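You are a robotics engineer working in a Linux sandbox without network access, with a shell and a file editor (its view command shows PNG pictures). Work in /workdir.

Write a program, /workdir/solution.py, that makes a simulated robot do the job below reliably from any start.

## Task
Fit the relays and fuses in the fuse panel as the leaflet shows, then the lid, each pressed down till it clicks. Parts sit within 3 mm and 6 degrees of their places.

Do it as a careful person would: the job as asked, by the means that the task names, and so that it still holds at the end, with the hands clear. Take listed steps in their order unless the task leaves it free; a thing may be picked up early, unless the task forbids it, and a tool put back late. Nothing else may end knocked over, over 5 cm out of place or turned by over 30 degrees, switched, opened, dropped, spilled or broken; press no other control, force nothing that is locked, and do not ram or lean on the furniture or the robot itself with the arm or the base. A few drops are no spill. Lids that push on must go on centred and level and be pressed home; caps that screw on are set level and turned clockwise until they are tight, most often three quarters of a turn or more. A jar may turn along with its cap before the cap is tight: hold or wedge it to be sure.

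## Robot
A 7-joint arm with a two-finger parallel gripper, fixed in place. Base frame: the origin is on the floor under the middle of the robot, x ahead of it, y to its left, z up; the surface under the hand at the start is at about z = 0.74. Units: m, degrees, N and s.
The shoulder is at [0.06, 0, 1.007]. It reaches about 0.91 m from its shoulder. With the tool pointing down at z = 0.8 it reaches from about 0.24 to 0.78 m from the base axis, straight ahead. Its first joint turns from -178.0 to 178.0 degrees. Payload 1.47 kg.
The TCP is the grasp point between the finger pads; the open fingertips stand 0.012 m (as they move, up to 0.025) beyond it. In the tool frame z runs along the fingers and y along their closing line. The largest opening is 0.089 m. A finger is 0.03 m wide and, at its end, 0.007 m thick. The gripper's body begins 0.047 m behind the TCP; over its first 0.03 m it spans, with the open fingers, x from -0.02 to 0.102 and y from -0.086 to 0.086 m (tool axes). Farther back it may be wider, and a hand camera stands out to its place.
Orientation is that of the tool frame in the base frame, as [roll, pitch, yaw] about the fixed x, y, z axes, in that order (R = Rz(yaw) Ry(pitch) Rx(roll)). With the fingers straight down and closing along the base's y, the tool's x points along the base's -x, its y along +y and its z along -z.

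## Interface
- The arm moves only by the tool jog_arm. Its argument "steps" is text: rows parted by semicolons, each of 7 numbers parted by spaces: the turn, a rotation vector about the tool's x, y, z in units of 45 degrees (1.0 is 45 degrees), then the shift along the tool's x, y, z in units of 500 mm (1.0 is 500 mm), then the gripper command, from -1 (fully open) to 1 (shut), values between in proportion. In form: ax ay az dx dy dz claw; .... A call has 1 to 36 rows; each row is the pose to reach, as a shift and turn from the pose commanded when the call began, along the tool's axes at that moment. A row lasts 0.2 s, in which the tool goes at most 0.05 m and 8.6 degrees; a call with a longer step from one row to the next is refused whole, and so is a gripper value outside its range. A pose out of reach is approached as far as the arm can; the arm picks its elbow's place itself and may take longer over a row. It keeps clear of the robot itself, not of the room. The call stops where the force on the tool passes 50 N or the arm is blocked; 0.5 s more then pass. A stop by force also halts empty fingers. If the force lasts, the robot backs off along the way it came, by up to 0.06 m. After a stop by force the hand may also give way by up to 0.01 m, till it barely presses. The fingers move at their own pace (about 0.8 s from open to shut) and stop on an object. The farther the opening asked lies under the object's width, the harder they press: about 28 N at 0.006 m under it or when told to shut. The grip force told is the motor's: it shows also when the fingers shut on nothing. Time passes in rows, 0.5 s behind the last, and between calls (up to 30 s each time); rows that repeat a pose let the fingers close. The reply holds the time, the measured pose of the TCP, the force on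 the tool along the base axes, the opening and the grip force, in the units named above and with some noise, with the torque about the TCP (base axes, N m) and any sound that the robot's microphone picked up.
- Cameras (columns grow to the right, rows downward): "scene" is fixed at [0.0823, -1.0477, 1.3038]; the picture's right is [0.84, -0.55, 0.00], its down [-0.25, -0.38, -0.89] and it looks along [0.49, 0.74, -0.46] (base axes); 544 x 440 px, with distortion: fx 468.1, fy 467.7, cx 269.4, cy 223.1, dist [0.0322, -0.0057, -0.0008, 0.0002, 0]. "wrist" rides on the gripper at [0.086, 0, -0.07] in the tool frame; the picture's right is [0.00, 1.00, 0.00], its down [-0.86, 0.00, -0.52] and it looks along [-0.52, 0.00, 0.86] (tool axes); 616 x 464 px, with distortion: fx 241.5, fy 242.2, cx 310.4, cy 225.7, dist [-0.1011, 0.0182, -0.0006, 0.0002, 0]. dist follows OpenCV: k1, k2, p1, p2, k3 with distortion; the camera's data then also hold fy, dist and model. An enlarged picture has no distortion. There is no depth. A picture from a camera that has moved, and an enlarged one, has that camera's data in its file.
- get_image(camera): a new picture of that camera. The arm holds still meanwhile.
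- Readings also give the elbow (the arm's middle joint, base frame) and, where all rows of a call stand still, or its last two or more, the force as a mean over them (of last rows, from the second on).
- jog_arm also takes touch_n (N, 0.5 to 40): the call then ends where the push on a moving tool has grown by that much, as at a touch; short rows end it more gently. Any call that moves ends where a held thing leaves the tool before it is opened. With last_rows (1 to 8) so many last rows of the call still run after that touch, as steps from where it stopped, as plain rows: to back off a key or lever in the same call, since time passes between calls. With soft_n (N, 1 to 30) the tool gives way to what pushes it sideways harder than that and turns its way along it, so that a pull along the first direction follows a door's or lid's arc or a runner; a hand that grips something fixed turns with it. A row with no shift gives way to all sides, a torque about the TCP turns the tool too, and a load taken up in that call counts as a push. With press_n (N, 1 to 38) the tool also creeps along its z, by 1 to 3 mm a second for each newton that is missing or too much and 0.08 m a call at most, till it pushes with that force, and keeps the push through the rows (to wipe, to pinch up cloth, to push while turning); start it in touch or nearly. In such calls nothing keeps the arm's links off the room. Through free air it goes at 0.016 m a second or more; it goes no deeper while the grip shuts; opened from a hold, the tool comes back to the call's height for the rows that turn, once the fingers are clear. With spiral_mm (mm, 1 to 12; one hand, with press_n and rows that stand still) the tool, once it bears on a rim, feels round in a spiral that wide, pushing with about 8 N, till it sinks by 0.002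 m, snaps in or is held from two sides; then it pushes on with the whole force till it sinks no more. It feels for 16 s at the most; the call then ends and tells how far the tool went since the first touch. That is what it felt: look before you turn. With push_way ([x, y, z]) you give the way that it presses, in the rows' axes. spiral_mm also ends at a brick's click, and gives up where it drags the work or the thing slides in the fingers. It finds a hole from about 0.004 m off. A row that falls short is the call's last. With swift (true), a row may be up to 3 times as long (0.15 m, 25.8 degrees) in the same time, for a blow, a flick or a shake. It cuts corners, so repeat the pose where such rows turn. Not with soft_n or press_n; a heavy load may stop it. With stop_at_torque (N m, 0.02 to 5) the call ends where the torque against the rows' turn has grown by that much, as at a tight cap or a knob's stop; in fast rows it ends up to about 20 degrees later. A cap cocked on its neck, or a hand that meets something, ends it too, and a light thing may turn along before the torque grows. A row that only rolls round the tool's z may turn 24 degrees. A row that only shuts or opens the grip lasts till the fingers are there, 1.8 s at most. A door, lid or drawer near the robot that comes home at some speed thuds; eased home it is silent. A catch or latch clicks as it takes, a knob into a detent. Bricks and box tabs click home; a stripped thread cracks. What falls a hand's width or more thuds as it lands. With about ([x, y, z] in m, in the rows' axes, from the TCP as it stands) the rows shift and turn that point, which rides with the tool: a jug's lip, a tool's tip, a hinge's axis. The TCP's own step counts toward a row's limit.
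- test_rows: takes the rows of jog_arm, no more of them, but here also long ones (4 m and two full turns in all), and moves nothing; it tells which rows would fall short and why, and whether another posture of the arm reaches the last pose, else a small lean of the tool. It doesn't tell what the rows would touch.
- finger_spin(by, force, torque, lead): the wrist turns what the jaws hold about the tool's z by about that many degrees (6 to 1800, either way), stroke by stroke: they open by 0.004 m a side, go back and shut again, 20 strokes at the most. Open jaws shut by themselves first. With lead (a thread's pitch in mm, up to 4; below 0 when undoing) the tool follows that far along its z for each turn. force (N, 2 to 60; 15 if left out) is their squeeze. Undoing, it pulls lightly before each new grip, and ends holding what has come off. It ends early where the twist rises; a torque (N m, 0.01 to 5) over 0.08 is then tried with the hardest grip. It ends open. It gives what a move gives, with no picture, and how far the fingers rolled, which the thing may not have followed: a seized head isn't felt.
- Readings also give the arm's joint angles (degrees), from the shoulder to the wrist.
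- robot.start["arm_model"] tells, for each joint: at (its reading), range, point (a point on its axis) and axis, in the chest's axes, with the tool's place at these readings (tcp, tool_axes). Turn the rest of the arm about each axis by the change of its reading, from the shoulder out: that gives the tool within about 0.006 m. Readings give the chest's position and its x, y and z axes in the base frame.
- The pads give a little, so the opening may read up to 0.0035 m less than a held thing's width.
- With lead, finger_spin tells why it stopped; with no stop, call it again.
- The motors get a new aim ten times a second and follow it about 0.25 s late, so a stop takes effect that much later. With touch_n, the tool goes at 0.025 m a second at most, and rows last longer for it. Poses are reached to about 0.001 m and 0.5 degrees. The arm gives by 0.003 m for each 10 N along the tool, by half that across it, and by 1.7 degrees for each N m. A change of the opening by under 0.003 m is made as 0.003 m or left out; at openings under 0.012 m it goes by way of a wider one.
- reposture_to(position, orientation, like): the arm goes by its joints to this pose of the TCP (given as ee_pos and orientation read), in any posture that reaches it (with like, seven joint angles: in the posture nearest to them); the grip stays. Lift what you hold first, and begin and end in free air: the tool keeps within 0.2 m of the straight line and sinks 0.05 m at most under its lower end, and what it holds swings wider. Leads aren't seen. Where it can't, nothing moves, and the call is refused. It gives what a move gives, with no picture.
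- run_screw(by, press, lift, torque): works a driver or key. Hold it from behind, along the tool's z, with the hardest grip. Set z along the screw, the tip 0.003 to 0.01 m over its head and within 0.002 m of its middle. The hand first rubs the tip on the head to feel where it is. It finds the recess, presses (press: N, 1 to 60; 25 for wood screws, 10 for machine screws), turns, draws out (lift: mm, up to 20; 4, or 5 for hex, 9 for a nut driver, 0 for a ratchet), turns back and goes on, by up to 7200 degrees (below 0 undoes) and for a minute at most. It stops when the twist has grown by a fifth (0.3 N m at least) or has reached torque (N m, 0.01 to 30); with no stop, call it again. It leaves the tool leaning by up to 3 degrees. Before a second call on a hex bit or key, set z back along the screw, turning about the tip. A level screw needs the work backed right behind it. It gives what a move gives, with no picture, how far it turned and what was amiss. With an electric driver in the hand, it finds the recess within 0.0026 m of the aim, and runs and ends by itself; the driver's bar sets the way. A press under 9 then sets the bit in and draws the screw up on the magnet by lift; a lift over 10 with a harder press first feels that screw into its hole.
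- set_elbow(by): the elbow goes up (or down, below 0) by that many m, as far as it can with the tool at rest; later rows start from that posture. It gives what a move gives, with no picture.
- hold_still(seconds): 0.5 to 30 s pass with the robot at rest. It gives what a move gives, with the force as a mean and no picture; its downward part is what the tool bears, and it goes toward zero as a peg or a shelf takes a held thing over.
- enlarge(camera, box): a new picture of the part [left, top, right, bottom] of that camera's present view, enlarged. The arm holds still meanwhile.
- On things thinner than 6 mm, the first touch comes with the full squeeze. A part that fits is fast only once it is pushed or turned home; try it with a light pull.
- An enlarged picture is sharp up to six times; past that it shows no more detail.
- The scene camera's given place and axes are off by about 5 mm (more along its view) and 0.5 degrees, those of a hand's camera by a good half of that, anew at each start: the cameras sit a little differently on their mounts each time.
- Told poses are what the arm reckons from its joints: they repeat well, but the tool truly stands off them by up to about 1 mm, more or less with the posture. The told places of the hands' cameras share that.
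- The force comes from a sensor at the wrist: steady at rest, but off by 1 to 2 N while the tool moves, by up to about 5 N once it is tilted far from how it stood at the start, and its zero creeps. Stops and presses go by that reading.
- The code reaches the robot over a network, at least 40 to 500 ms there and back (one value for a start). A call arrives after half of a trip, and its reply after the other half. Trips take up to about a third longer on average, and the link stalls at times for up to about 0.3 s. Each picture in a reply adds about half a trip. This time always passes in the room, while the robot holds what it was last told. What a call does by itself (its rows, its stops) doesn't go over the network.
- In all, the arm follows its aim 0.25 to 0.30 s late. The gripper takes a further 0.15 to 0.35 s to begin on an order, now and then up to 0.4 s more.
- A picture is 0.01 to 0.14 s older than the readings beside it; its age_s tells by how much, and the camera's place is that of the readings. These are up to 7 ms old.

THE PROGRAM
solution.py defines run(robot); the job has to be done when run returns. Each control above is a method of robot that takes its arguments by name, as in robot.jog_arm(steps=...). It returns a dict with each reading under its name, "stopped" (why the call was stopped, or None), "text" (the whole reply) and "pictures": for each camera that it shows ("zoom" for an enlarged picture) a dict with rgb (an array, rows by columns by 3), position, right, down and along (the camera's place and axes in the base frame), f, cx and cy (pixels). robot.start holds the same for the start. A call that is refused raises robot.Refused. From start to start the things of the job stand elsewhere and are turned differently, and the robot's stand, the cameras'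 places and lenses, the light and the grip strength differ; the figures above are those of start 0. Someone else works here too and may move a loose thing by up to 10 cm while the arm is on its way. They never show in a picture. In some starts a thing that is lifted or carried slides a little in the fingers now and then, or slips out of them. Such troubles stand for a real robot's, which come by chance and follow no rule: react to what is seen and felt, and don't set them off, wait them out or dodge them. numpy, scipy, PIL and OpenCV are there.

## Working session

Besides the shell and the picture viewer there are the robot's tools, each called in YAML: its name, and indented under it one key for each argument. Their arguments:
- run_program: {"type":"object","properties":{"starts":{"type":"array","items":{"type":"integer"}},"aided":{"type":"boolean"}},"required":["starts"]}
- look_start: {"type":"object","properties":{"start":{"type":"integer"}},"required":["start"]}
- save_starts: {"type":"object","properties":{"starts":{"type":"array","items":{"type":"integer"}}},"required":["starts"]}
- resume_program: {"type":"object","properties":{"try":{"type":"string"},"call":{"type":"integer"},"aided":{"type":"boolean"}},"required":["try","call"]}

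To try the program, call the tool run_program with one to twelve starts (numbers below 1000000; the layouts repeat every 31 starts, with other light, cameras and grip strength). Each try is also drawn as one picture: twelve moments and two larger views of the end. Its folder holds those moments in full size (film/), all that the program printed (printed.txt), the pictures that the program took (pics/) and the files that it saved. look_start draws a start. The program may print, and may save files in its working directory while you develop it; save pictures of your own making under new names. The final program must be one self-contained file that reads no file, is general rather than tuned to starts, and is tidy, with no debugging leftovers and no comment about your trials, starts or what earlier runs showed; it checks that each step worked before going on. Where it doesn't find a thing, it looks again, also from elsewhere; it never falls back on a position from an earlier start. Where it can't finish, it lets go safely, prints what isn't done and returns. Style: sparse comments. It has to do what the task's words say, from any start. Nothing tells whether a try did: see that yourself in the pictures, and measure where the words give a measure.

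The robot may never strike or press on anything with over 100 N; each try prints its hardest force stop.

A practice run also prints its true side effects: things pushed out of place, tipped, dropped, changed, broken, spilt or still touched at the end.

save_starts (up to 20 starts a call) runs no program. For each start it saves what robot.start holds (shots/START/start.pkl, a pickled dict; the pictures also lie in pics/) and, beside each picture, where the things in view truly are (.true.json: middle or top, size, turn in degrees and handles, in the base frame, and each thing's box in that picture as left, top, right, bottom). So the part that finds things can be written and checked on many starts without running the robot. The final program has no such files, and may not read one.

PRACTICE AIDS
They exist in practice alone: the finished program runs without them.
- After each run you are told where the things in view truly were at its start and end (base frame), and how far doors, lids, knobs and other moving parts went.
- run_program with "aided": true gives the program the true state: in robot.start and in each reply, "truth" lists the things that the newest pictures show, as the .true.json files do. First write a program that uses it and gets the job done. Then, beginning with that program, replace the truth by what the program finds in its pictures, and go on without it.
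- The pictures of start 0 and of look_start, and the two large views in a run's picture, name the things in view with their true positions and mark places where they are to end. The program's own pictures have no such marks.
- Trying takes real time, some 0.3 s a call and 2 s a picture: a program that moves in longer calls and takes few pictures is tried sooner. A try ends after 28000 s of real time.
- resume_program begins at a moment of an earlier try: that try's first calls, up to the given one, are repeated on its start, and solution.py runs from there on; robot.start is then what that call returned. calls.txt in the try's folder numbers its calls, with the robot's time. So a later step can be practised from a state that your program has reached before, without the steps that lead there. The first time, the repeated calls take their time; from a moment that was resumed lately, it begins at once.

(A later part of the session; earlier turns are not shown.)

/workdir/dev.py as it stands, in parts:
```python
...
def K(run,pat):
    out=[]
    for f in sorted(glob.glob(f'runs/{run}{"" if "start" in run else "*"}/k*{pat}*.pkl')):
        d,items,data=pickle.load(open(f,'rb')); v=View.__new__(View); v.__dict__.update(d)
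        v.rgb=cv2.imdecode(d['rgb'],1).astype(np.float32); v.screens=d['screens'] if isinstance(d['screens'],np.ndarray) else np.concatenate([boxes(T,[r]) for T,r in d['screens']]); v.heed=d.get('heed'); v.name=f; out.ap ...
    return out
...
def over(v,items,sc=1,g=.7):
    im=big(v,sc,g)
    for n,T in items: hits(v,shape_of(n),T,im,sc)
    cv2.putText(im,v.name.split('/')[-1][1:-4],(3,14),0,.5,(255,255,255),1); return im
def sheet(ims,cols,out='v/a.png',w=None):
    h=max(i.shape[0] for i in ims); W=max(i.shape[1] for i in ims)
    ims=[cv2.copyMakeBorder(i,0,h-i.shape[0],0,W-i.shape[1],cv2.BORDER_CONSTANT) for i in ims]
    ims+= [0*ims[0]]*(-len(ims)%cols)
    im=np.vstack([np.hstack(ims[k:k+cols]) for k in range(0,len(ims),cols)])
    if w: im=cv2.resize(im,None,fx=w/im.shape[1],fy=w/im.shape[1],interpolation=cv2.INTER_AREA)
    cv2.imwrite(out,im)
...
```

```bash
cd /workdir && cat src/i_plans.py src/j_hands.py
```

```text
# ---------------------------------------------------------------- planning

TILT = -23.0
RELEASE = 8 * MM
ACTIONS = ("seat", "stand", "lay", "move", "drag")


class Grip:
    """Where the tool goes to take a thing, how wide that is there, and how far the fingers open.

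    With a `way`, the shut fingers draw the thing along instead.
    """

    def __init__(self, tool, span, opening, widest=None, way=None):
        self.tool, self.span, self.opening, self.widest, self.way = tool, span, opening, widest or span, way

    @property
    def depth(self):
        """The height of the fingertips' lowest edge once they have closed."""
        return lowest(boxes(self.tool, hand_ranges(self.span)[:2])).min()


def edge_pose(edge, yaw, lean, span):
    """The tool pose at which the fingertips' lowest edge stands at a point."""
    return tool_down(edge, yaw, lean) @ shift(15 * MM if lean > 0 else -15 * MM, 0, -fingertip(span))


def centred_pose(spot, yaw, lean, span):
    """The tool pose at which the pads close on what lies on a spot."""
    back = 15 * MM * (1 - abs(lean) / 45) * abs(1 - abs(lean) / 45) * (1 if lean > 0 else -1)
    return edge_pose(spot - back * turn(EZ, yaw)[:3, 0], yaw, lean, span)


def tilted_grips(part):
    """Slanting grips on a lying part that let the hand stand it up, as (cost, grip)."""
    axis, span = part.place[:3, 2], 2 * part.half[0]
    edge = np.r_[(part.place[:3, 3] + axis * (25 if part.fuse else 21) * MM)[:2], part.level]
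    tool = edge_pose(edge, heading(axis), TILT, span)
    return [(0.2 * (14 - extra) + 0.3 * abs(aside), Grip(tool @ shift(y=aside * MM), span, span + extra * MM))
            for extra, aside in ((14, 0), (10, 0), (7, 0), (11, 2), (11, -2), (14, 4), (14, -4))]


def top_grips(part):
    """Grips from above on a standing part, closing along its slots, as (cost, grip)."""
    span = 27 * MM if part.kind == "flasher" else 2 * part.half[0]
    spot = part.place[:3, 3] + (8 * MM + fingertip(span)) * EZ
    yaws = [heading(part.place[:3, 1]) + half for half in (0, 180)]
    return [(0.02 * abs(wrap(yaw - heading(spot) + 45)) + 0.3 * (12 - extra),
             Grip(tool_down(spot, yaw), span, span + extra * MM)) for yaw in yaws for extra in (12, 7)]


def any_grips(part):
    """All grips by which a part may be carried, as (cost, grip)."""
    corners = apply(part.place, part.corners)
    tall = (part.top - part.level) / MM
    ups = np.arange(0, max(tall - 4, 1), max(3, tall / 4.5))
    found = []
    for axis, span in enumerate((*2 * part.half, part.height + part.blade)):
        if abs(part.place[2, axis]) > 0.72:
            continue
        for side, askew in itertools.product((90, -90), (0, 12, -12, 24, -24, 36, -36)):
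            yaw = heading(part.place[:3, axis]) + side + askew
            ahead, across = turn(EZ, yaw)[:3, :2].T
            extent = corners @ across
            widest = np.ptp(extent)
            middle = part.middle + across * ((extent.max() + extent.min()) / 2 - part.middle @ across)
            for lean, along, (extra, aside), up in itertools.product(
                    (0, 15, 30, 45, 57, -20, -40), (0, 5, -5, 10, -10), ((14, 0), (7, 0), (12, 3), (12, -3)), ups):
                if part.fuse and (axis == 2 and (lean or up or along) or abs(lean) > 20 and abs(along) > 5):
                    continue
                spot = np.r_[(middle + MM * (along * ahead + aside * across))[:2], part.level + up * MM]
                cost = 0.25 * abs(askew) + 0.04 * abs(lean) + 0.3 * (abs(along) + abs(aside)) + 0.2 * (14 - extra)
                cost += 12 * (up / tall) ** 2 + 2 * (axis == 2) + 10 * abs(part.place[2, axis])
                cost += 0.005 * abs(wrap(yaw - heading(spot))) + 2 * (part.fuse and up > 0)
                found.append((cost, Grip(centred_pose(spot, yaw, lean, span), span, widest + extra * MM, widest)))
    return found


def lid_grips(place):
    found = []
    for lean, quarter in itertools.product(range(0, 61, 6), range(4)):
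        span = (60 if quarter % 2 == 0 else 14) * MM
        yaw = heading(place[:3, 0]) + 90 * quarter
        tool = centred_pose(apply(place, (0, 0, 60 * MM)), yaw, lean, span)
        found.append((0.1 * lean + 2 * (span > 0.03), Grip(tool, span, span + 20 * MM)))
    return found


class Planner:
    """Chooses grips and places that the arm reaches without touching anything else."""

    def __init__(self, arm, room):
        self.arm, self.room = arm, room

    def reaches(self, tool, obstacles, load=None, spare=7):
        top = self.arm.posture(lifted(tool, load), obstacles, spare)
        low = None if top is None else self.arm.kinematics.solve(tool, top)
        return (low is not None and self.arm.kinematics.room(low) > spare
                and self.arm.arm_clearance(low, obstacles) > 5 * MM)

    def choose(self, grips, thing, least=1.0 * MM, then=lambda grip: True):
        """The cheapest grip that has room, is in reach and leads on; or None."""
        obstacles = self.room.boxes(thing, thing.kind)
        queue = [(cost, k, False) for k, (cost, _) in enumerate(grips)]
        heapq.heapify(queue)
        verdicts = {}
        while queue:
            cost, k, measured = heapq.heappop(queue)
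            grip = grips[k][1]
            key = grip.tool[:3, :3].round(3).tobytes()
            if not verdicts.get(key, True):
                continue
            if not measured:
                free = min(clearance(grip.tool, width, obstacles) for width in (grip.opening, grip.span))
                if free >= least:
                    heapq.heappush(queue, (cost + 2 * max(5 - free / MM, 0), k, True))
            elif self.reaches(grip.tool, obstacles) and then(grip):
                return grip
            else:
                verdicts[key] = False
        return None

    def free_spots(self, part):
        """Places before the panel with room round them, well away from the table's edge; the best first."""
        obstacles = self.room.boxes(part)
        ticks = np.array(list(itertools.product(np.arange(-0.27, -0.1, 0.02), np.arange(-0.5, 0.51, 0.025), [-DECK_HEIGHT])))
        spots = apply(self.room.things["panel"], ticks)
        probes = np.c_[spots, np.tile(np.r_[MM, MM, 0.03, np.eye(3).ravel()], (len(spots), 1))]
        free = separation(probes, obstacles, 0.1)
        radius = np.linalg.norm(spots[:, :2], axis=1)
        cost = 0.3 * np.abs(radius - 0.5) + 0.08 * np.linalg.norm(spots - part.place[:3, 3], axis=1)
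        cost += 0.4 * np.maximum(-0.15 - ticks[:, 0], 0) + 0.4 * np.maximum(np.abs(ticks[:, 1]) - 0.4, 0) - np.minimum(free, 0.07)
        chosen = []
        for k in np.argsort(cost):
            if free[k] > 0.035 and all(np.linalg.norm(spots[k] - other) > 0.045 for other in chosen):
                chosen.append(spots[k])
        return chosen[:16]

    def place_for(self, part, held, width, places, grips, support=None):
        """The first of these poses at which a held part can be let go and taken again by one of `grips`."""
        obstacles = self.room.boxes(part, support)
        others = self.room.small_boxes(part)
        for free, spare in ((8 * MM, 15), (3 * MM, 7)):
            for place in places:
                tool = place @ inverse(held)
                if (min(clearance(tool, width + RELEASE, obstacles), separation(boxes(place, part.ranges), others).min()) > free
                        and self.reaches(tool, obstacles, (held, part.ranges), spare)
                        and self.choose(grips(Part(part.kind, place)), part, free)):
                    return place
        return None

    def stand(self, part, held, width):
        """Where to stand a held part: a fuse in a slot of its rack, a relay on its blades."""
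        if part.fuse:
            rack = self.room.things["fuse rack"]
            places = [rack @ RACK_SLOTS[k] @ half for k in (2, 1, 3, 6, 7, 0, 4, 5, 8) for half in (np.eye(4), HALF_TURN)]
            places.sort(key=lambda place: (place @ inverse(held))[1, 2] < 0)
            return self.place_for(part, held, width, places, top_grips, "fuse rack")
        pointing = heading(held[2, :3])
        places = [shift(*spot[:2], TABLE + part.blade) @ turn(EZ, heading(spot) + swing - pointing)
                  for spot in self.free_spots(part) for swing in (75, -75, 100, -100, 50, -50)]
        return self.place_for(part, held, width, places, top_grips)

    def berth(self, part, held, width):
        """Where to lay a held part so that it can be stood up afterwards."""
        rolls = []
        for roll in range(0, 360, 180 if part.fuse else 90):
            tool = part.laid((0, 0), 0, roll) @ inverse(held)
            if abs(tool[2, 1]) < 0.4 and tool[2, 2] < -0.45 and tool[2, 0] > -0.75:
                rolls.append((tool[2, 2], roll))
        if not rolls:
            return None
        places = [part.laid(spot, heading(spot) + swing, min(rolls)[1])
                  for spot in self.free_spots(part) for swing in (45, -45, 80, -80, 0, 110, -110)]
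        return self.place_for(part, held, width, places, tilted_grips)

    def socket(self, socket, thing, held, width):
        """The way round in which a held thing goes into a socket of the panel, or None."""
        obstacles = self.room.boxes(thing.kind)
        options = []
        for place in (self.room.things["panel"] @ socket @ half for half in (np.eye(4), HALF_TURN)):
            tool = place @ shift(z=thing.seat) @ inverse(held)
            if clearance(tool, width + RELEASE, obstacles) > 0 and self.reaches(tool, obstacles, (held, thing.ranges)):
                before = apply(tool, (0.03, 0, 0))[:2]
                hidden = any(np.linalg.norm(part.place[:2, 3] - before) < 0.015 for part in self.room.seated)
                options.append((self.arm.strain(lifted(tool, (held, thing.ranges))) + 3 * hidden, place))
        return min(options, key=lambda option: option[0])[1] if options else None

    def anywhere(self, thing, held, width):
        """A free place for a thing however it is held, or None."""
        obstacles, load = self.room.boxes(thing), (held, thing.ranges)
        poise = self.arm.tool @ held if thing.kind == "lid" else tool_down((0, 0, 0), 0) @ held
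        for spot, swing in itertools.product(self.free_spots(thing), range(0, 360, 45)):
            place = shift(*spot[:2]) @ turn(EZ, swing) @ shift(*-poise[:3, 3]) @ poise
            place = shift(z=TABLE - lowest(hand_boxes(place @ inverse(held), width, load)).min()) @ place
            tool = place @ inverse(held)
            if clearance(tool, width + RELEASE, obstacles, load) > 8 * MM and self.reaches(tool, obstacles, load):
                return place
        return None

    def drag_for(self, part):
        """Where to put the shut fingers on a part, and the way to draw it into the open; or None."""
        obstacles = self.room.boxes(part)
        drags = []
        for bearing in range(0, 360, 15):
            least = None
            for length in np.arange(0, 0.121, 0.005):
                way = length * turn(EZ, bearing)[:3, 0]
                free = separation(boxes(shift(z=2 * MM) @ pose(way) @ part.place, part.ranges), obstacles, 0.06).min()
                least = min(free, 2 * MM) - MM if least is None else least
                if free < least:
                    break
                if length > 0.014:
                    radius = np.linalg.norm((part.middle + way)[:2])
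                    drags.append((0.15 * length + 0.5 * max(abs(radius - 0.52) - 0.15, 0) - min(free, 0.04), way))
        spots = [np.r_[part.middle[:2] + np.array(offset) * MM, part.top] for offset in ((0, 0), (6, 0), (-6, 0), (0, 6), (0, -6))]
        tools = [edge_pose(spot, heading(spot) + swing, lean, 0) if lean else tool_down(spot + fingertip(0) * EZ, heading(spot) + swing)
                 for lean in (0, 20, -20, 40, 57) for spot in spots for swing in sorted(range(-180, 180, 15), key=abs)]
        tools = [tool for tool in tools if clearance(tool, 0, obstacles) > 2 * MM]
        tools = list(itertools.islice((tool for tool in tools if self.reaches(tool, obstacles)), 30))
        for _, way in sorted(drags, key=lambda drag: drag[0])[:40]:
            for tool in tools:
                if (all(clearance(pose(share * way) @ tool, 0, obstacles) > 2 * MM for share in np.linspace(1, 0, 8, False))
                        and self.reaches(pose(way) @ tool, obstacles)):
                    return Grip(tool, 0, 0, way=way)
        return None

    def grip_for(self, part):
        """The grip for a thing's next move and what to do by it, one of ACTIONS; or None."""
        def has(target):
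            return lambda grip: target(part, inverse(grip.tool) @ part.place, grip.widest) is not None

        if part.kind == "lid":
            grip = self.choose(lid_grips(part.place), part, then=has(lambda *load: self.socket(np.eye(4), *load)))
            return grip and (grip, "seat")
        if part.upright and (grip := self.choose(top_grips(part), part)):
            return grip, "seat"
        if part.lying and (grip := self.choose(tilted_grips(part), part, 2 * MM, has(self.stand))):
            return grip, "stand"
        grips = any_grips(part)
        if grip := self.choose(grips, part, then=has(self.berth)):
            return grip, "lay"
        if grip := self.choose(grips, part, then=has(self.anywhere)):
            return grip, "move"
        grip = self.drag_for(part)
        return grip and (grip, "drag")


# ---------------------------------------------------------------- handling

PINCH = 8 * MM
HOVER = 3 * MM
SPIRALS = (2.5, 3.5, 4.5)


def clamped(thing, held):
    """A thing's pose in the tool frame once the pads have squared and centred it."""
    axis = held[:3, np.abs(held[1, :3]).argmax()]
    pivot = apply(held, thing.pivot)
    square = np.cross(axis * np.sign(axis[1]), EY)
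    square = unit(square) * np.arcsin(np.linalg.norm(square))
    return shift(y=-pivot[1]) @ about(pivot, pose(matrix=rotation(square))) @ held


class Hands:
    """The steps that take a thing, turn it, set it in and press it home."""

    def __init__(self, arm, room, eyes, planner):
        self.arm, self.room, self.eyes, self.planner = arm, room, eyes, planner
        self.thing = self.held = None

    def hold(self, thing, held):
        self.thing, self.held = thing, held
        self.arm.load = thing and (held, thing.ranges)

    def check_hold(self):
        if not self.arm.gripping:
            raise Failed(f"the {self.thing.name} has slipped out")

    def take(self, thing, grip):
        """Looks once more from just above the thing, grips it and lifts it a little."""
        arm = self.arm
        arm.opening = grip.opening
        arm.travel(arm.lifted(shift(z=40 * MM) @ grip.tool))
        before = thing.place
        self.eyes.recheck(thing)
        tool = thing.place @ inverse(before) @ grip.tool
        if grip.depth > thing.floor + MM:
            arm.descend(tool)
            arm.settle(tool)
        else:
            arm.descend(shift(z=4 * MM) @ tool)
            arm.settle(shift(z=4 * MM) @ tool)
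            growth = (fingertip(grip.span) - fingertip(grip.opening)) * -tool[2, 2]
            arm.feel((0, 0, -8 * MM - growth))
            trace("floor", (arm.tool[2, 3] - tool[2, 3] + growth) * 1e3)  # DEV
            arm.rise(growth + 0.5 * MM)
        arm.grip(grip.span - PINCH)
        trace("took", thing.name, arm.width * 1e3, arm.squeeze, show(inverse(tool) @ arm.tool))  # DEV
        if not (arm.gripping and grip.span - 3.5 * MM < arm.width < grip.widest + 2 * MM):
            self.let_go(grip.opening)
            raise Failed(f"the {thing.name} was not gripped")
        held = inverse(arm.tool) @ thing.place
        self.hold(thing, clamped(thing, held) if arm.width < grip.span + 2 * MM else held)
        self.room.remove(thing)
        arm.rise(18 * MM, 4 * MM)
        self.check_hold()

    def drag(self, part, grip):
        """Draws a part into the open with the shut fingers on its top."""
        arm = self.arm
        arm.open()
        arm.travel(arm.lifted(shift(z=40 * MM) @ grip.tool))
        before = part.middle
        self.eyes.recheck(part)
        arm.grip(0)
        arm.descend(pose(part.middle - before + 8 * MM * EZ) @ grip.tool)
        if arm.feel((0, 0, -20 * MM)):
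            arm.bear(4, [arm.tool] * 5 + straight(arm.tool, pose(grip.way) @ arm.tool, 4 * MM))
            part.place = pose(grip.way) @ part.place
        arm.move(arm.lifted(shift(z=20 * MM) @ arm.tool), 0.015, rest=0)

    def let_go(self, opening):
        self.arm.grip(min(opening, OPEN))
        self.hold(None, None)
        self.arm.move(self.arm.lifted(shift(z=20 * MM) @ self.arm.tool), 0.015, rest=0)

    def release(self):
        thing = self.thing
        thing.place = self.arm.tool @ self.held
        self.let_go(self.arm.width + RELEASE)
        self.room.add(thing)

    def sight(self):
        """The line of sight to the held thing, in the tool frame."""
        return unit(self.held[:3, 3] - (CAMERA @ self.arm.mount)[:3, 3])

    def inspect(self):
        """A picture of the held thing, from which its pose in the fingers is found anew.

        A part's distance from the camera hardly shows, so that is left as it is.
        """
        arm, thing = self.arm, self.thing
        self.check_hold()
        view = self.eyes.zoom(apply(arm.tool @ self.held, (0, 0, 5 * MM)), thing.radius)
        tool = view.told @ inverse(CAMERA)
        across = np.cross(EY, self.sight())
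        frame = pose(apply(self.held, thing.pivot), np.array([unit(across), EY, np.cross(unit(across), EY)]).T)
        spin = 2 if thing.kind == "flasher" else 0.2

        def guess(angle):
            held = about(frame[:3, 3], turn(EY, angle)) @ self.held
            score, place = sweep(view, thing.shape, tool @ held, (tool[:3, :3] @ frame[:3, 0], 0.15 * tool[:3, 1]), 7, 0.7)
            return score, inverse(tool) @ place

        def refine(held, depth, tilt):
            def moved(x):
                return frame @ twist(x) @ inverse(frame) @ held @ turn(EZ, x[6])

            fit = Fit(lambda x: [(view, thing.shape, tool @ moved(x))], (0.001, 0.0003, depth, 0.005, tilt, 0.005, spin),
                      reaches=(1.2, 0.8, 0.6, 0.4, 0.4))
            return fit, moved(fit.x)

        fit, held = refine(self.held, *((0.002, 0.02) if thing.kind == "lid" else (1e-6, 1e-5)))
        fits = [(fit, held)]  # DEV
        if fit.support < 0.8:
            guesses = [guess(0)] + sorted(map(guess, range(-24, 25, 3)), key=lambda found: -found[0])[:3]
            others = [refine(place, 0.002, 0.03) for _, place in guesses]
            fits += others  # DEV
            other, place = max(others, key=lambda found: found[0].support + 0.02 * (found is others[0]))
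            if other.support > max(fit.support + 0.12, 0.7) and other.evidence > fit.evidence:
                fit, held = other, place
        trace("inspect", [(round(f.support, 2), round(f.evidence)) for f, _ in fits], show(inverse(self.held) @ held), truly(tool @ held, thing))  # DEV
        keep("inhand", view, (thing.kind, tool @ held), prior=tool @ self.held, truth=truth_now(), width=arm.width)  # DEV
        if fit.support > 0.5:
            self.hold(thing, held)
        view.screen(boxes(tool @ self.held, thing.ranges))
        return view

    def carry(self, find_place):
        """Carries the held thing over the first place that the arm gets to; gives that place."""
        for _ in range(4):
            place = find_place(self.thing, self.held, self.arm.width)
            if place is None:
                break
            try:
                self.arm.travel(self.arm.lifted(place @ inverse(self.held)))
                return place
            except Failed:
                self.check_hold()
        raise Failed(f"there is no place for the {self.thing.name}")

    def aim(self, place, offset, fixture=None):
        """Brings the held thing to an offset from a place, looking at both; gives the place as it is seen."""
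        arm = self.arm
        for _ in range(4):
            view = self.inspect()
            seen = self.eyes.drift(view, fixture) @ place if fixture else place
            goal = seen @ shift(*offset) @ inverse(self.held)
            distance, angle = gap(arm.tool, goal)
            trace("aim", show(inverse(seen) @ arm.tool @ self.held))  # DEV
            if clearance(goal, arm.width, self.room.boxes()) <= 0:
                raise Failed(f"the {self.thing.name} sits askew in the fingers")
            if distance > 6 * MM:
                arm.descend(goal)
            else:
                arm.settle(goal)
            if distance < 3 * MM and angle < 2:
                break
        return seen

    def height_over(self, place):
        return (inverse(place) @ self.arm.tool @ self.held)[2, 3]

    def enter(self, place, fixture, rest, deep):
        """Lowers the held thing, which would `rest` at that height on top, and feels it in till it is `deep`.

        Gives the place as it was seen.
        """
        arm, thing = self.arm, self.thing
        for width in SPIRALS:
            seen = self.aim(place, (0, 0, rest + HOVER), fixture)
            arm.clicked = False
            arm.feel((0, 0, thing.seat - rest - HOVER - 2 * MM))
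            self.check_hold()
            touch = height = self.height_over(seen)
            trace("touch", show(inverse(seen) @ arm.tool @ self.held))  # DEV
            while height > deep and not arm.clicked:
                arm.bear(4 if fixture == "fuse rack" else 9, [arm.tool] * 3, spiral_mm=width)
                self.check_hold()
                before, height = height, self.height_over(seen)
                trace("spiral", show(inverse(seen) @ arm.tool @ self.held), arm.force)  # DEV
                if before - height < 1.5 * MM:
                    break
            if arm.clicked or height < deep or fixture == "panel" and touch - height > 2.5 * MM:
                return seen
            arm.rise(HOVER + max(rest - height, 0), 0.01)
        raise Misfit(f"the {thing.name} does not go in")

    def press_on(self, place, height):
        """Presses with the shut fingers on the top of a thing that stands at a place; gives the top's height."""
        arm = self.arm
        tools = [tool_down(apply(place, (0, 0, height + fingertip(0) + 12 * MM)), heading(place[:3, 1]) + half)
                 for half in (0, 180)]
        tools.sort(key=lambda tool: gap(tool, arm.tool)[1])
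        arm.opening = 0
        arm.travel(next((tool for tool in tools if self.planner.reaches(tool, self.room.boxes())), tools[0]))
        if arm.feel((0, 0, -16 * MM)):
            arm.press((12, 18, 24, 28, 32, 35, 38, 45))
        top = arm.tool[2, 3] - fingertip(0) - place[2, 3]
        trace("pressed on", (top - height) * 1e3, arm.force)  # DEV
        arm.rise(8 * MM, 4 * MM)
        arm.move(arm.lifted(arm.tool), 0.015, rest=0)
        return top

    def lay(self):
        """Lays the held part where it can be stood up."""
        arm, part = self.arm, self.thing
        place = self.carry(self.planner.berth)
        arm.descend(shift(z=14 * MM) @ place @ inverse(self.held))
        arm.feel((0, 0, -20 * MM))
        self.check_hold()
        self.release()

    def stand(self):
        """Stands the held part up: a fuse in a slot of its rack, a relay on its blades."""
        arm, part = self.arm, self.thing
        place = self.carry(self.planner.stand)
        if part.fuse:
            place = self.enter(place, "fuse rack", part.blade, 7 * MM)
        else:
            self.aim(place, (0, 0, HOVER))
            arm.feel((0, 0, -HOVER - 4 * MM))
            trace("stood", show(inverse(place) @ arm.tool @ self.held))  # DEV
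            self.check_hold()
            place = shift(*(arm.tool @ self.held - place)[:2, 3]) @ place
        self.release()
        part.place = place

    def seat(self, socket):
        """Sets the held thing into its socket and presses it till it clicks."""
        arm, thing = self.arm, self.thing
        place = self.carry(lambda *load: self.planner.socket(socket, *load))
        if thing.kind == "lid":
            place = self.enter(place, None, 0, -11 * MM)
        else:
            place = self.enter(place, "panel", thing.blade, 4.5 * MM)
            arm.press((14, 19, 23, 26))
            trace("pushed", arm.clicked, show(inverse(place) @ arm.tool @ self.held), arm.force)  # DEV
        place = place @ shift(z=thing.seat)
        height = self.height_over(place)
        self.release()
        for _ in range(2):
            if not arm.clicked or height > 1.5 * MM:
                height = self.press_on(place, thing.height) - thing.height
        trace("seat", thing.name, arm.clicked, height * 1e3)  # DEV
        thing.place = place
        if height > (1.5 * MM if arm.clicked else 0):
            thing.place = place @ shift(z=height + 1.5 * MM)
            self.room.remove(thing)
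            self.room.add(thing)
            raise Proud(f"the {thing.name} did not click")

    def put_down(self):
        """Sets whatever is held down on a free spot."""
        arm, thing = self.arm, self.thing
        for _ in range(6):
            if not arm.gripping:
                break
            try:
                place = self.carry(self.planner.anywhere)
                arm.descend(shift(z=20 * MM) @ place @ inverse(self.held))
                arm.feel((0, 0, -40 * MM))
                return self.release()
            except Failed:
                continue
        if arm.gripping:
            arm.feel((0, 0, TABLE - arm.tool[2, 3]), step=5 * MM)
        self.release()
```

```bash
cd /workdir && cat lg.sh ev.sh inject.py trace.py build.py ed.py | head -220; ls runs | tail -5; ls runs/026* | head
```

```text
#!/bin/bash
# lg.sh RUN [from to]: log without reply lines, or reply lines in a call range
f=$(ls -d runs/$1* | head -1)/log.txt
if [ -z "$2" ]; then grep -v '^\[[0-9]*\]     \[' $f | sed 's/np.float64//g' | cut -c1-170
else awk -F'[][]' -v a=$2 -v b=$3 '$2>=a && $2<=b' $f | sed 's/np.float64//g; s/the force on the tool changed by.*/TOUCH/' | cut -c1-150; fi
#!/bin/bash
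# ev.sh RUN [from to] [pattern]: main events, compact
f=$(ls -d runs/$1* | head -1)/log.txt
awk -F'[][]' -v a=${2:-0} -v b=${3:-999999} '$2>=a && $2<=b' $f | grep -E "^\[[0-9]+\] (${4:-INJECT|TROUBLE|PLAN|examine|make_out|changed|seat|recheck|took|END})" | sed -E 's/np\.(float64|float32|True_|False_)//g; s/array//g; s/, dtype=float32//g; s/([0-9][0-9])\.[0-9]*/\1/g; s/([0-9]\.[0-9][0-9])[0-9]+/\1/g; s/ +/ /g; s/ grip \[.*//' | cut -c1-${W:-200}
_rng=None; _done=set(); _carry=Hands.carry; _enter=Hands.enter
def _drop(self,where):
    arm=self.arm; o=arm.opening
    trace("INJECT",where,self.thing.name,show(inverse(self.room.things['panel'])@arm.tool@self.held))
    arm.grip(arm.width+0.012); arm.grip(o)
    self.check_hold()
def carry(self,find_place):
    global _rng
    if _rng is None: _rng=np.random.default_rng(int(abs(self.room.things['panel'][1,3])*1e6))
    place=_carry(self,find_place)
    n=len(self.room.seated)
    if find_place.__name__=='<lambda>' and n not in _done and self.thing.kind!='lid':
        _done.add(n); u=_rng.random(); P=self.room.things['panel']
        if u<.15: self._low=True; return place
        if u<.35: p=place[:3,3]
        elif u<.75: p=apply(P,(_rng.uniform(-.06,.05),_rng.uniform(-.11,.11),0))
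        elif u<.93: p=apply(P,(_rng.uniform(-.1,.0),_rng.uniform(-.35,.35),0))
        else: p=apply(self.room.things['lid'],(_rng.uniform(-.04,.04),_rng.uniform(-.09,.09),0))
        T=shift(*(p-place[:3,3])[:2])@self.arm.tool
        try: self.arm.travel(self.arm.lifted(T))
        except Failed: pass
        _drop(self,'high')
    return place
def enter(self,place,fixture,rest,deep):
    if getattr(self,'_low',False):
        self._low=False
        self.arm.descend(place@shift(_rng.uniform(-.002,.002),_rng.uniform(-.002,.002),rest+_rng.uniform(.003,.02))@inverse(self.held))
        _drop(self,'low')
    return _enter(self,place,fixture,rest,deep)
Hands.carry=carry; Hands.enter=enter
import os; os.environ["OPENBLAS_NUM_THREADS"]="1"
import pickle,time as _time
import numpy as np
np.set_printoptions(precision=2,suppress=True,linewidth=220)
_LOG=None; _N=[0,0]; KEEP=True
def trace(*a):
    global _LOG
    if _LOG is None: _LOG=open('log.txt','w')
    print(f'[{_N[0]}]',*[f'{x:.3g}' if isinstance(x,float) else x for x in a],file=_LOG,flush=True)
def trace_reply(a,r):
    extra=[x[:110] for x in a.text.split('\n') if x.split(':')[0] not in ('time','ee_pos','orientation','ft_force','moment','width','grip_force','joint angles','elbow','chest position','chest axes',"joints allow a turn about the tool's z of",'mean force')]
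    extra=[x[:60] for x in extra if 'stops so far' not in x]
    extra=[x.replace('the force on the tool changed by as much as ','TOUCH') for x in extra if x]
    if _N[0]: trace('   ',np.round(a.tool[:3,3]*1e3,1),'F',a.force.round(1),'w',a.width,*extra)
def counted(robot):
    class R:
        def __getattr__(s,n):
            f=getattr(robot,n)
            if n in('start','Refused'): return f
            def g(**k):
                _N[0]+=1; r=f(**k); s.last=r
                if r.get('truth'): _T[0]=r['truth']
                return r
            return g
    return R()
def show(D): return np.r_[D[:3,3]*1e3,np.degrees(rotvec(D[:3,:3]))]
def keep(name,view,/,*items,**data):
    if not KEEP: return
    name=f'k{_N[0]:04d}_{name}'
    d=dict(view.__dict__); d['rgb']=view.rgb.astype(np.uint8); d['cache']={};
    d['rgb']=cv2.imencode('.png',d['rgb'])[1]
    pickle.dump((d,items,data),open(name+'.pkl','wb'))
_T=[None]
def truth_now(): return _T[0]
def truly(place,thing):
    T=_T[0]
    if not T: return ''
    T=T['things'] if isinstance(T,dict) else T
    mid=apply(place,(0,0,(thing.height-getattr(thing,'blade',0))/2))
    t=min(T,key=lambda t:np.linalg.norm(np.array(t.get('centre',(9,9,9)))-mid))
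    return f"TRUE {t['name'][:6]} {np.round((np.array(t['centre'])-mid)*1e3,1)} tilt {t.get('tilt',0)} vs {np.degrees(np.arccos(np.clip(place[2,2],-1,1))):.0f}"

def plain_room(room): return dict(things=dict(room.things),parts=[(p.kind,p.place) for p in room.parts],seated=[(p.kind,p.place) for p in room.seated])
def fill_room(room,d): room.things=dict(d['things']); room.parts=[Part(*p) for p in d['parts']]; room.seated=[Lid(p[1]) if p[0]=='lid' else Part(*p) for p in d['seated']]; return room
def packed(view):
    d=dict(view.__dict__); d['cache']={}; d['rgb']=cv2.imencode('.jpg',view.rgb.astype(np.uint8),[1,98])[1]; return d
def unpacked(d):
    v=View.__new__(View); v.__dict__.update(d); v.rgb=cv2.imdecode(d['rgb'],1).astype(np.float32); return v
def snap(job):
    e=job.eyes
    pickle.dump(dict(room=plain_room(job.room),mount=job.arm.mount,grey=e.grey,todo=job.todo,opening=job.arm.opening,bare=e.bare,rounds=e.rounds,before={k:(a,b,[packed(v) for v in c]) for k,(a,b,c) in e.before.items()}),open(f's{_N[0]:04d}.pkl','wb'))
def unsnap(job,f):
    d=pickle.load(open(f,'rb')); e=job.eyes; fill_room(job.room,d['room']); job.arm.mount=d['mount']; e.grey=d['grey']; job.todo=list(d['todo']); job.arm.opening=d['opening']; e.bare=d['bare']; e.rounds=d['rounds']
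    e.before={k:(a,b,[unpacked(v) for v in c]) for k,(a,b,c) in d['before'].items()}
import glob,sys
src=''.join(open(f).read() for f in sorted(glob.glob('src/[a-z]_*.py')))
if sys.argv[1]=='final': out=''.join(l for l in src.splitlines(True) if not l.rstrip().endswith('# DEV'))
else: out=open('trace.py').read()+src+('' if sys.argv[1]=='dev' else '\n'+open(sys.argv[1]).read())
open('solution.py','w').write(out); compile(out,'solution.py','exec')
def sub(f,a,b):
    f='src/'+f if not f.startswith(('src','.')) else f
    s=open(f).read(); assert s.count(a)==1,(f,a,s.count(a)); open(f,'w').write(s.replace(a,b))
def between(f,a,b,new):
    f='src/'+f; s=open(f).read(); i=s.index(a); j=s.index(b,i) if b else len(s); open(f,'w').write(s[:i]+new+s[j:])
024_start4
024_start5
025_start4
025_start6
026_start7
calls.txt
film
film.png
k0003_over.pkl
k0005_over.pkl
k0007_over.pkl
k0010_over.pkl
k0014_over.pkl
k0016_over.pkl
k0018_over.pkl
```

```bash
cd /workdir && ./lg.sh 026 1835 1885 | cut -c1-260 | head -90
```

```text
[1835]     [456.9 207.7 787.1] F [-2.6 -1.1 -2.5] w 0.0289
[1835] heights [32.99 32.28 32.   32.   32.   32.   32.   32.   38.   38.  ]
[1836]     [457.3 207.8 801. ] F [-2.9 -0.9 -2.6] w 0.0289
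[1837]     [549.3 231.8 811. ] F [-2.7 -1.1 -0.8] w 0.0289
[1837] travel 19 drift 8.33 [  -9.2   34.5   14.9  115.9   75.5   61.3 -145.3]
[1838] inspect [((0.95), 33)] [-0.01 -0.18  0.08 -0.   -0.   -0.02] TRUE yellow [1.2 1.  0.5] tilt 0 vs 0
[1838] drift [-0.21 -0.64 -0.    0.    0.   -0.  ] 0.995 181
[1838] aim [-0.26 -0.06 33.36  0.57 -0.04 -0.2 ]
[1839]     [548.9 232.7 793.6] F [-2.4 -1.3 -1. ] w 0.0289
[1840] inspect [((0.97), 34)] [-0.    0.01 -0.    0.   -0.   -0.02] TRUE yellow [ 0.5  0.9 -0.3] tilt 0 vs 0
[1840] drift [-0.04 -0.59  0.    0.    0.   -0.02] 0.996 201
[1840] aim [ 0.31 -1.14 16.24 -0.13  0.15 -0.05]
[1841]     [549.7 231.2 792.4] F [-2.4 -1.1 -1. ] w 0.0289
[1842]     [549.9 231.2 779.3] F [-2.5 -1.2 -0.3] w 0.0289 stopped in row 9: TOUCH
[1842] touch [-0.74  0.36  1.94 -0.13  0.15 -0.15]
[1843]     [549.9 231.1 779.3] F [-2.4 -1.1 -0.9] w 0.0366
[1844]     [549.1 231.1 855.8] F [-2.5 -1.2 -0.9] w 0.0366
[1844] PLAN yellow seat [549.35 255.38 756.54   0.     0.   179.85] grip [ 549.35  255.38  789.84  127.11 -127.45   -0.  ] 0.029 0.041 None
[1845]     [514.7 241.8 865.8] F [-2.4 -0.6 -1.8] w 0.0407
[1846]     [549.5 255.6 856.6] F [-1.9 -1.2 -1.9] w 0.0407
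[1846] travel 34 drift 14.8 [ 40.9  23.  -14.8 106.5   7.2  51.1 112.8]
[1847] recheck yellow fuse 0.95 37.9 [ 0.26 -0.97 -0.09 -0.14  0.03 -0.84] (('yellow', np.True_), array([45.78,  0.91,  0.72,  1.11], dtype=float32))
[1848]     [548.6 256.5 790.1] F [-1.9 -0.7 -1.9] w 0.0407
[1849]     [549.3 255.9 790. ] F [-1.7 -1.  -2.1] w 0.0407
[1850]     [549.3 256.  790.1] F [-1.9 -1.  -2.1] w 0.0289
[1850] took yellow fuse 28.9 27.8 [ 0.26 -0.24 -0.36  0.27  0.04  0.01]
[1851]     [549.2 255.7 807.7] F [-1.9 -0.7 -1.9] w 0.0289
[1851] heights [32. 32. 47. 74. 74. 74.]
[1852]     [549.1 255.7 817.9] F [-2.3 -1.2 -2. ] w 0.0289
[1853]     [580.1 -50.2 854.3] F [-1.9 -1.  -2.3] w 0.0289
[1853] travel 12 drift 22.9 [ 15.9  19.1 -22.9 113.8   9.5  49.   78.3]
[1854] inspect [((0.65), 19), ((0.7), 23), ((0.82), 19), ((0.65), 20), ((0.7), 23)] [ -0.63  -1.54  -2.93 -25.96  -0.04  -0.08] TRUE yellow [ 0.   0.4
[1854] drift [ 0.01 -0.01  0.    0.    0.    0.  ] 0.892 247
[1854] aim [ -0.63  -1.53  42.71 -25.9    0.02  -0.34]
[1855]     [579.1 -35.7 823.9] F [-2.3 -1.3 -2.4] w 0.0289
[1856] inspect [((0.82), 19)] [-0.    0.02 -0.    0.   -0.    0.  ] TRUE yellow [-0.3  0.9 -0.3] tilt 26 vs 0
[1856] drift [ 0.1  -0.01  0.    0.    0.   -0.03] 0.802 237
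[1856] aim [ 0.53  0.22 15.24  0.1  -0.11  0.04]
[1857]     [580.2 -35.3 824. ] F [-2.3 -1.2 -2.4] w 0.0289
[1858]     [580.3 -35.2 823.6] F [-2.4 -1.  -2. ] w 0.0289 stopped in row 3: TOUCH
[1858] touch [-0.67 -0.34 14.92 -0.   -0.11  0.04]
[1859]     [578.3 -32.3 818.1] F [-3.4 -0.6  4.4] w 0.0289 the tool went since the first touch: [-0.0021, 0.003, -0.005 stopped in row 3: it sank and 
[1859] spiral [ 1.74 -3.06  9.49  0.29 -0.47 -0.74] [-3.44 -0.56  4.45]
[1860]     [578.  -28.8 816. ] F [-2.3  1.7  5.7] w 0.0289 the tool went since the first touch: [-0.0002, 0.0031, -0.00
[1860] spiral [ 1.76 -6.26  7.52  0.8  -0.2  -0.21] [-2.32  1.7   5.68]
[1861]     [579.  -21.8 809.8] F [-1.6 -0.2  5.4] w 0.0289 the tool went since the first touch: [0.0009, 0.0071, -0.006
[1861] spiral [  0.33 -13.81   1.09  -0.11   0.16   0.77] [-1.57 -0.15  5.42]
[1862]     [579.1 -21.8 809.8] F [-3.3 -1.6 13.2] w 0.0289
[1863]     [579.1 -21.7 809.7] F [-2.9 -1.4 18.3] w 0.0289
[1864]     [579.1 -21.6 809.5] F [-2.7 -1.7 22.3] w 0.0289
[1865]     [579.2 -21.5 809.3] F [-2.8 -1.1 25.6] w 0.0289
[1866]     [577.3 -23.4 810.8] F [-0.6 -1.7  4.1] w 0.0289
[1866] pushed False [  0.31 -14.42   1.33  -3.73   2.49   2.23] [-0.6  -1.74  4.06]
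[1867]     [577.1 -23.4 810.6] F [-2.1 -1.4 -2.1] w 0.0366
[1868]     [577.7 -22.7 860.4] F [-2.3 -1.3 -2.4] w 0.0366
[1869]     [579.6 -50.2 856.8] F [-2.1 -1.3 -2.1] w 0
[1869] travel 5 drift 26.2 [ 19.   19.2 -26.2 113.7  10.8  49.5  77.4]
[1870]     [579.8 -50.1 857. ] F [-1.9 -1.5 -2.2] w 0
[1871]     [580.4 -49.8 857.7] F [-2.4 -1.2 -1.9] w 0
[1872]     [580.3 -50.1 833.7] F [-2.1 -1.3 -2.2] w 0
[1873]     [580.3 -49.7 816.7] F [-2.2 -1.3 -2.3] w 0
[1873] pressed on -5.2 [-2.2 -1.3 -2.3]
[1874]     [580.1 -49.8 825.3] F [-2.2 -1.2 -2.1] w 0
[1875]     [580.  -50.7 858. ] F [-2.1 -1.4 -2. ] w 0
[1876]     [580.4 -49.4 856.3] F [-2.2 -1.3 -2.2] w 0
[1876] travel 2 drift 1.09 [ -4.5  17.6  -1.1 113.5   0.6  49.2  84.5]
[1877]     [580.1 -50.1 834.5] F [-2.1 -1.3 -2.1] w 0
[1878]     [580.3 -50.  818.4] F [-1.8 -1.3 -2.4] w 0
[1878] pressed on -3.5 [-1.8 -1.3 -2.4]
[1879]     [579.8 -50.4 826.4] F [-2.2 -1.1 -2.3] w 0
[1880]     [580.1 -50.1 857. ] F [-1.7 -0.9 -2.2] w 0
[1880] seat yellow fuse False -3.5
[1881]     [580.2 -50.2 857.2] F [-2.  -1.1 -2.3] w 0.0888
[1882]     [620.2 -82.9 962.7] F [-2.2 -1.1 -2.3] w 0.0888
[1882] travel 6 drift 0.505 [-12.3  22.9   1.7  86.8   6.1  75.3  52.4]
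[1884]     [494.9  25.2 909.9] F [-1.7 -1.6 -1. ] w 0.0888
[1884] travel 14 drift 5.06 [  8.6 -12.9   4.9 151.5 -84.9  33.9 120.5]
```

```bash
cd /workdir && grep -E '^\[185[46]\] inspect' runs/026_start7/log.txt | sed 's/np.float64//g'; cat dev.py; cat t18.py; ls runs/026_start7 | grep -E 'k185'
```

```text
[1854] inspect [((0.65), 19), ((0.7), 23), ((0.82), 19), ((0.65), 20), ((0.7), 23)] [ -0.63  -1.54  -2.93 -25.96  -0.04  -0.08] TRUE yellow [ 0.   0.4 -0.1] tilt 0 vs 26
[1856] inspect [((0.82), 19)] [-0.    0.02 -0.    0.   -0.    0.  ] TRUE yellow [-0.3  0.9 -0.3] tilt 26 vs 0
import os; os.environ["OPENBLAS_NUM_THREADS"]="1"
import pickle,cv2,numpy as np,glob

def P(run,n): return pickle.load(open(f'{glob.glob(f"runs/{run}*")[0]}/{n}.pkl','rb'))
def L(run,n): return cv2.cvtColor(list(P(run,n)['pictures'].values())[0]['rgb'],cv2.COLOR_RGB2BGR)
import glob as _g
for _f in sorted(_g.glob('/workdir/src/[a-y]_*.py')): exec(compile(open(_f).read(),_f,'exec'))
def V(run,n,mount=None): return View(list(P(run,n)['pictures'].values())[0],np.eye(4) if mount is None else mount)
def draw(view,items,sc=1,img=None):
    im=cv2.cvtColor(view.rgb.astype(np.uint8),cv2.COLOR_RGB2BGR) if img is None else img
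    if sc!=1: im=cv2.resize(im,None,fx=sc,fy=sc,interpolation=cv2.INTER_CUBIC)
    for shape,T in items:
        o=Outline(view,shape,T)
        for p in o.pixels: cv2.circle(im,tuple(np.round(((p+.5)*sc-.5)*16).astype(int)),14,(255,0,255),-1,cv2.LINE_AA,4)
    return im
def rect(view,T,xr,yr,z,res=0.2):
    xs=np.arange(xr[1],xr[0],-res); ys=np.arange(yr[1],yr[0],-res)
    G=np.stack(np.broadcast_arrays(xs[:,None],ys[None,:],z),-1)*MM
    return view.colours(view.project(apply(T,G)))
def tri(obs):
    A=[];b=[]
    for v,px in obs:
        c=v.camera[:3,3]; d=unit(v.on_plane([px],0.5)[0]-c); M=np.eye(3)-np.outer(d,d); A.append(M); b.append(M@c)
    return np.linalg.lstsq(np.vstack(A),np.concatenate(b),rcond=None)[0]
def load(f):
    d,Ts=pickle.load(open(f,'rb')); v=View.__new__(View); v.__dict__.update(d); v.cache={}; return v,Ts
np.set_printoptions(precision=2,suppress=True,linewidth=200)
def show(D): return np.r_[D[:3,3]*1e3,np.degrees(rotvec(D[:3,:3]))]
def bgr(v,gamma=1): return cv2.cvtColor(np.clip((v.rgb/255.)**gamma*255,0,255).astype(np.uint8),cv2.COLOR_RGB2BGR)
def wire(v,im,T,ranges,col=(0,255,0)):
    c=np.array(list(itertools.product(*ranges)))*MM; p=v.project(apply(T,c))
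    for i in range(8):
        for j in range(i):
            if bin(i^j).count('1')==1: cv2.line(im,tuple(np.round(p[i]).astype(int)),tuple(np.round(p[j]).astype(int)),col,1,cv2.LINE_AA)
M0=twist(np.r_[np.array([2.65,2.72,-1.75])*MM,np.radians([-.2,-.03,-.55])])
def crop(v,im,P,half,sc):
    c=((v.project(np.array(P))+.5)*sc).astype(int); h=half
    im=cv2.copyMakeBorder(im,h,h,h,h,cv2.BORDER_CONSTANT); return im[c[1]:c[1]+2*h,c[0]:c[0]+2*h]
def hits(v,S,T,im,sc):
    o=Outline(v,S,T); off,st=o.find_edges(v,.4)
    for p,d,s,k,n in zip(o.pixels,off,st,o.scale,o.across):
        ok=abs(d)/k<.25+.6/k
        col=(0,255,0) if ok and s>3 else (255,128,0) if s>3 else (0,0,255)
        cv2.circle(im,tuple(np.round(((p+.5)*sc-.5)*16).astype(int)),22,col,-1,cv2.LINE_AA,4)
    return im
def big(v,sc,g=.7): return cv2.resize(bgr(v,g),None,fx=sc,fy=sc,interpolation=cv2.INTER_CUBIC)
def trace(*a): pass
def keep(*a,**k): pass
def trace_reply(*a): pass
def K(run,pat):
    out=[]
    for f in sorted(glob.glob(f'runs/{run}{"" if "start" in run else "*"}/k*{pat}*.pkl')):
        d,items,data=pickle.load(open(f,'rb')); v=View.__new__(View); v.__dict__.update(d)
        v.rgb=cv2.imdecode(d['rgb'],1).astype(np.float32); v.screens=d['screens'] if isinstance(d['screens'],np.ndarray) else np.concatenate([boxes(T,[r]) for T,r in d['screens']]); v.heed=d.get('heed'); v.name=f; out.append((v,items,data))
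    return out
def shape_of(n): return LID if n=='lid' else SHAPES[n] if n in SHAPES else globals()[n]
def over(v,items,sc=1,g=.7):
    im=big(v,sc,g)
    for n,T in items: hits(v,shape_of(n),T,im,sc)
    cv2.putText(im,v.name.split('/')[-1][1:-4],(3,14),0,.5,(255,255,255),1); return im
def sheet(ims,cols,out='v/a.png',w=None):
    h=max(i.shape[0] for i in ims); W=max(i.shape[1] for i in ims)
    ims=[cv2.copyMakeBorder(i,0,h-i.shape[0],0,W-i.shape[1],cv2.BORDER_CONSTANT) for i in ims]
    ims+= [0*ims[0]]*(-len(ims)%cols)
    im=np.vstack([np.hstack(ims[k:k+cols]) for k in range(0,len(ims),cols)])
    if w: im=cv2.resize(im,None,fx=w/im.shape[1],fy=w/im.shape[1],interpolation=cv2.INTER_AREA)
    cv2.imwrite(out,im)
def truth_now(): return None
def truly(*a): return ''

def plain_room(r): return None
def fill_room(room,d): room.things=dict(d['things']); room.parts=[Part(*p) for p in d['parts']]; room.seated=[Part(*p) for p in d['seated']]; return room
from dev import *
import dev,sys,time
dev.trace=lambda *a: print('   ',*a)
run,n=sys.argv[1:3]
S=[(v,d) for v,_,d in K(run,n+'_study')]
d=S[0][1]; room=fill_room(Room(),d['room']); t=time.time()
p=make_out([v for v,_ in S],d['spot'],d['families'],room,d['grey']); print(time.time()-t,p and (p.kind,show(p.place)))
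k1854_drift.pkl
k1854_inhand.pkl
k1856_drift.pkl
k1856_inhand.pkl
```

```bash
cd /workdir && cat > t19.py <<'E'
from dev import *
import sys
ims=[]
for n in sys.argv[2:]:
    for v,items,d in K(sys.argv[1],n+'_inhand'):
        ims.append(over(v,[(items[0][0],d['prior'])],1,.8)); ims.append(over(v,items,1,.8))
sheet(ims,2,w=1232)
E
python3 t19.py 026 1854 1856
```

```text
(no output)
```

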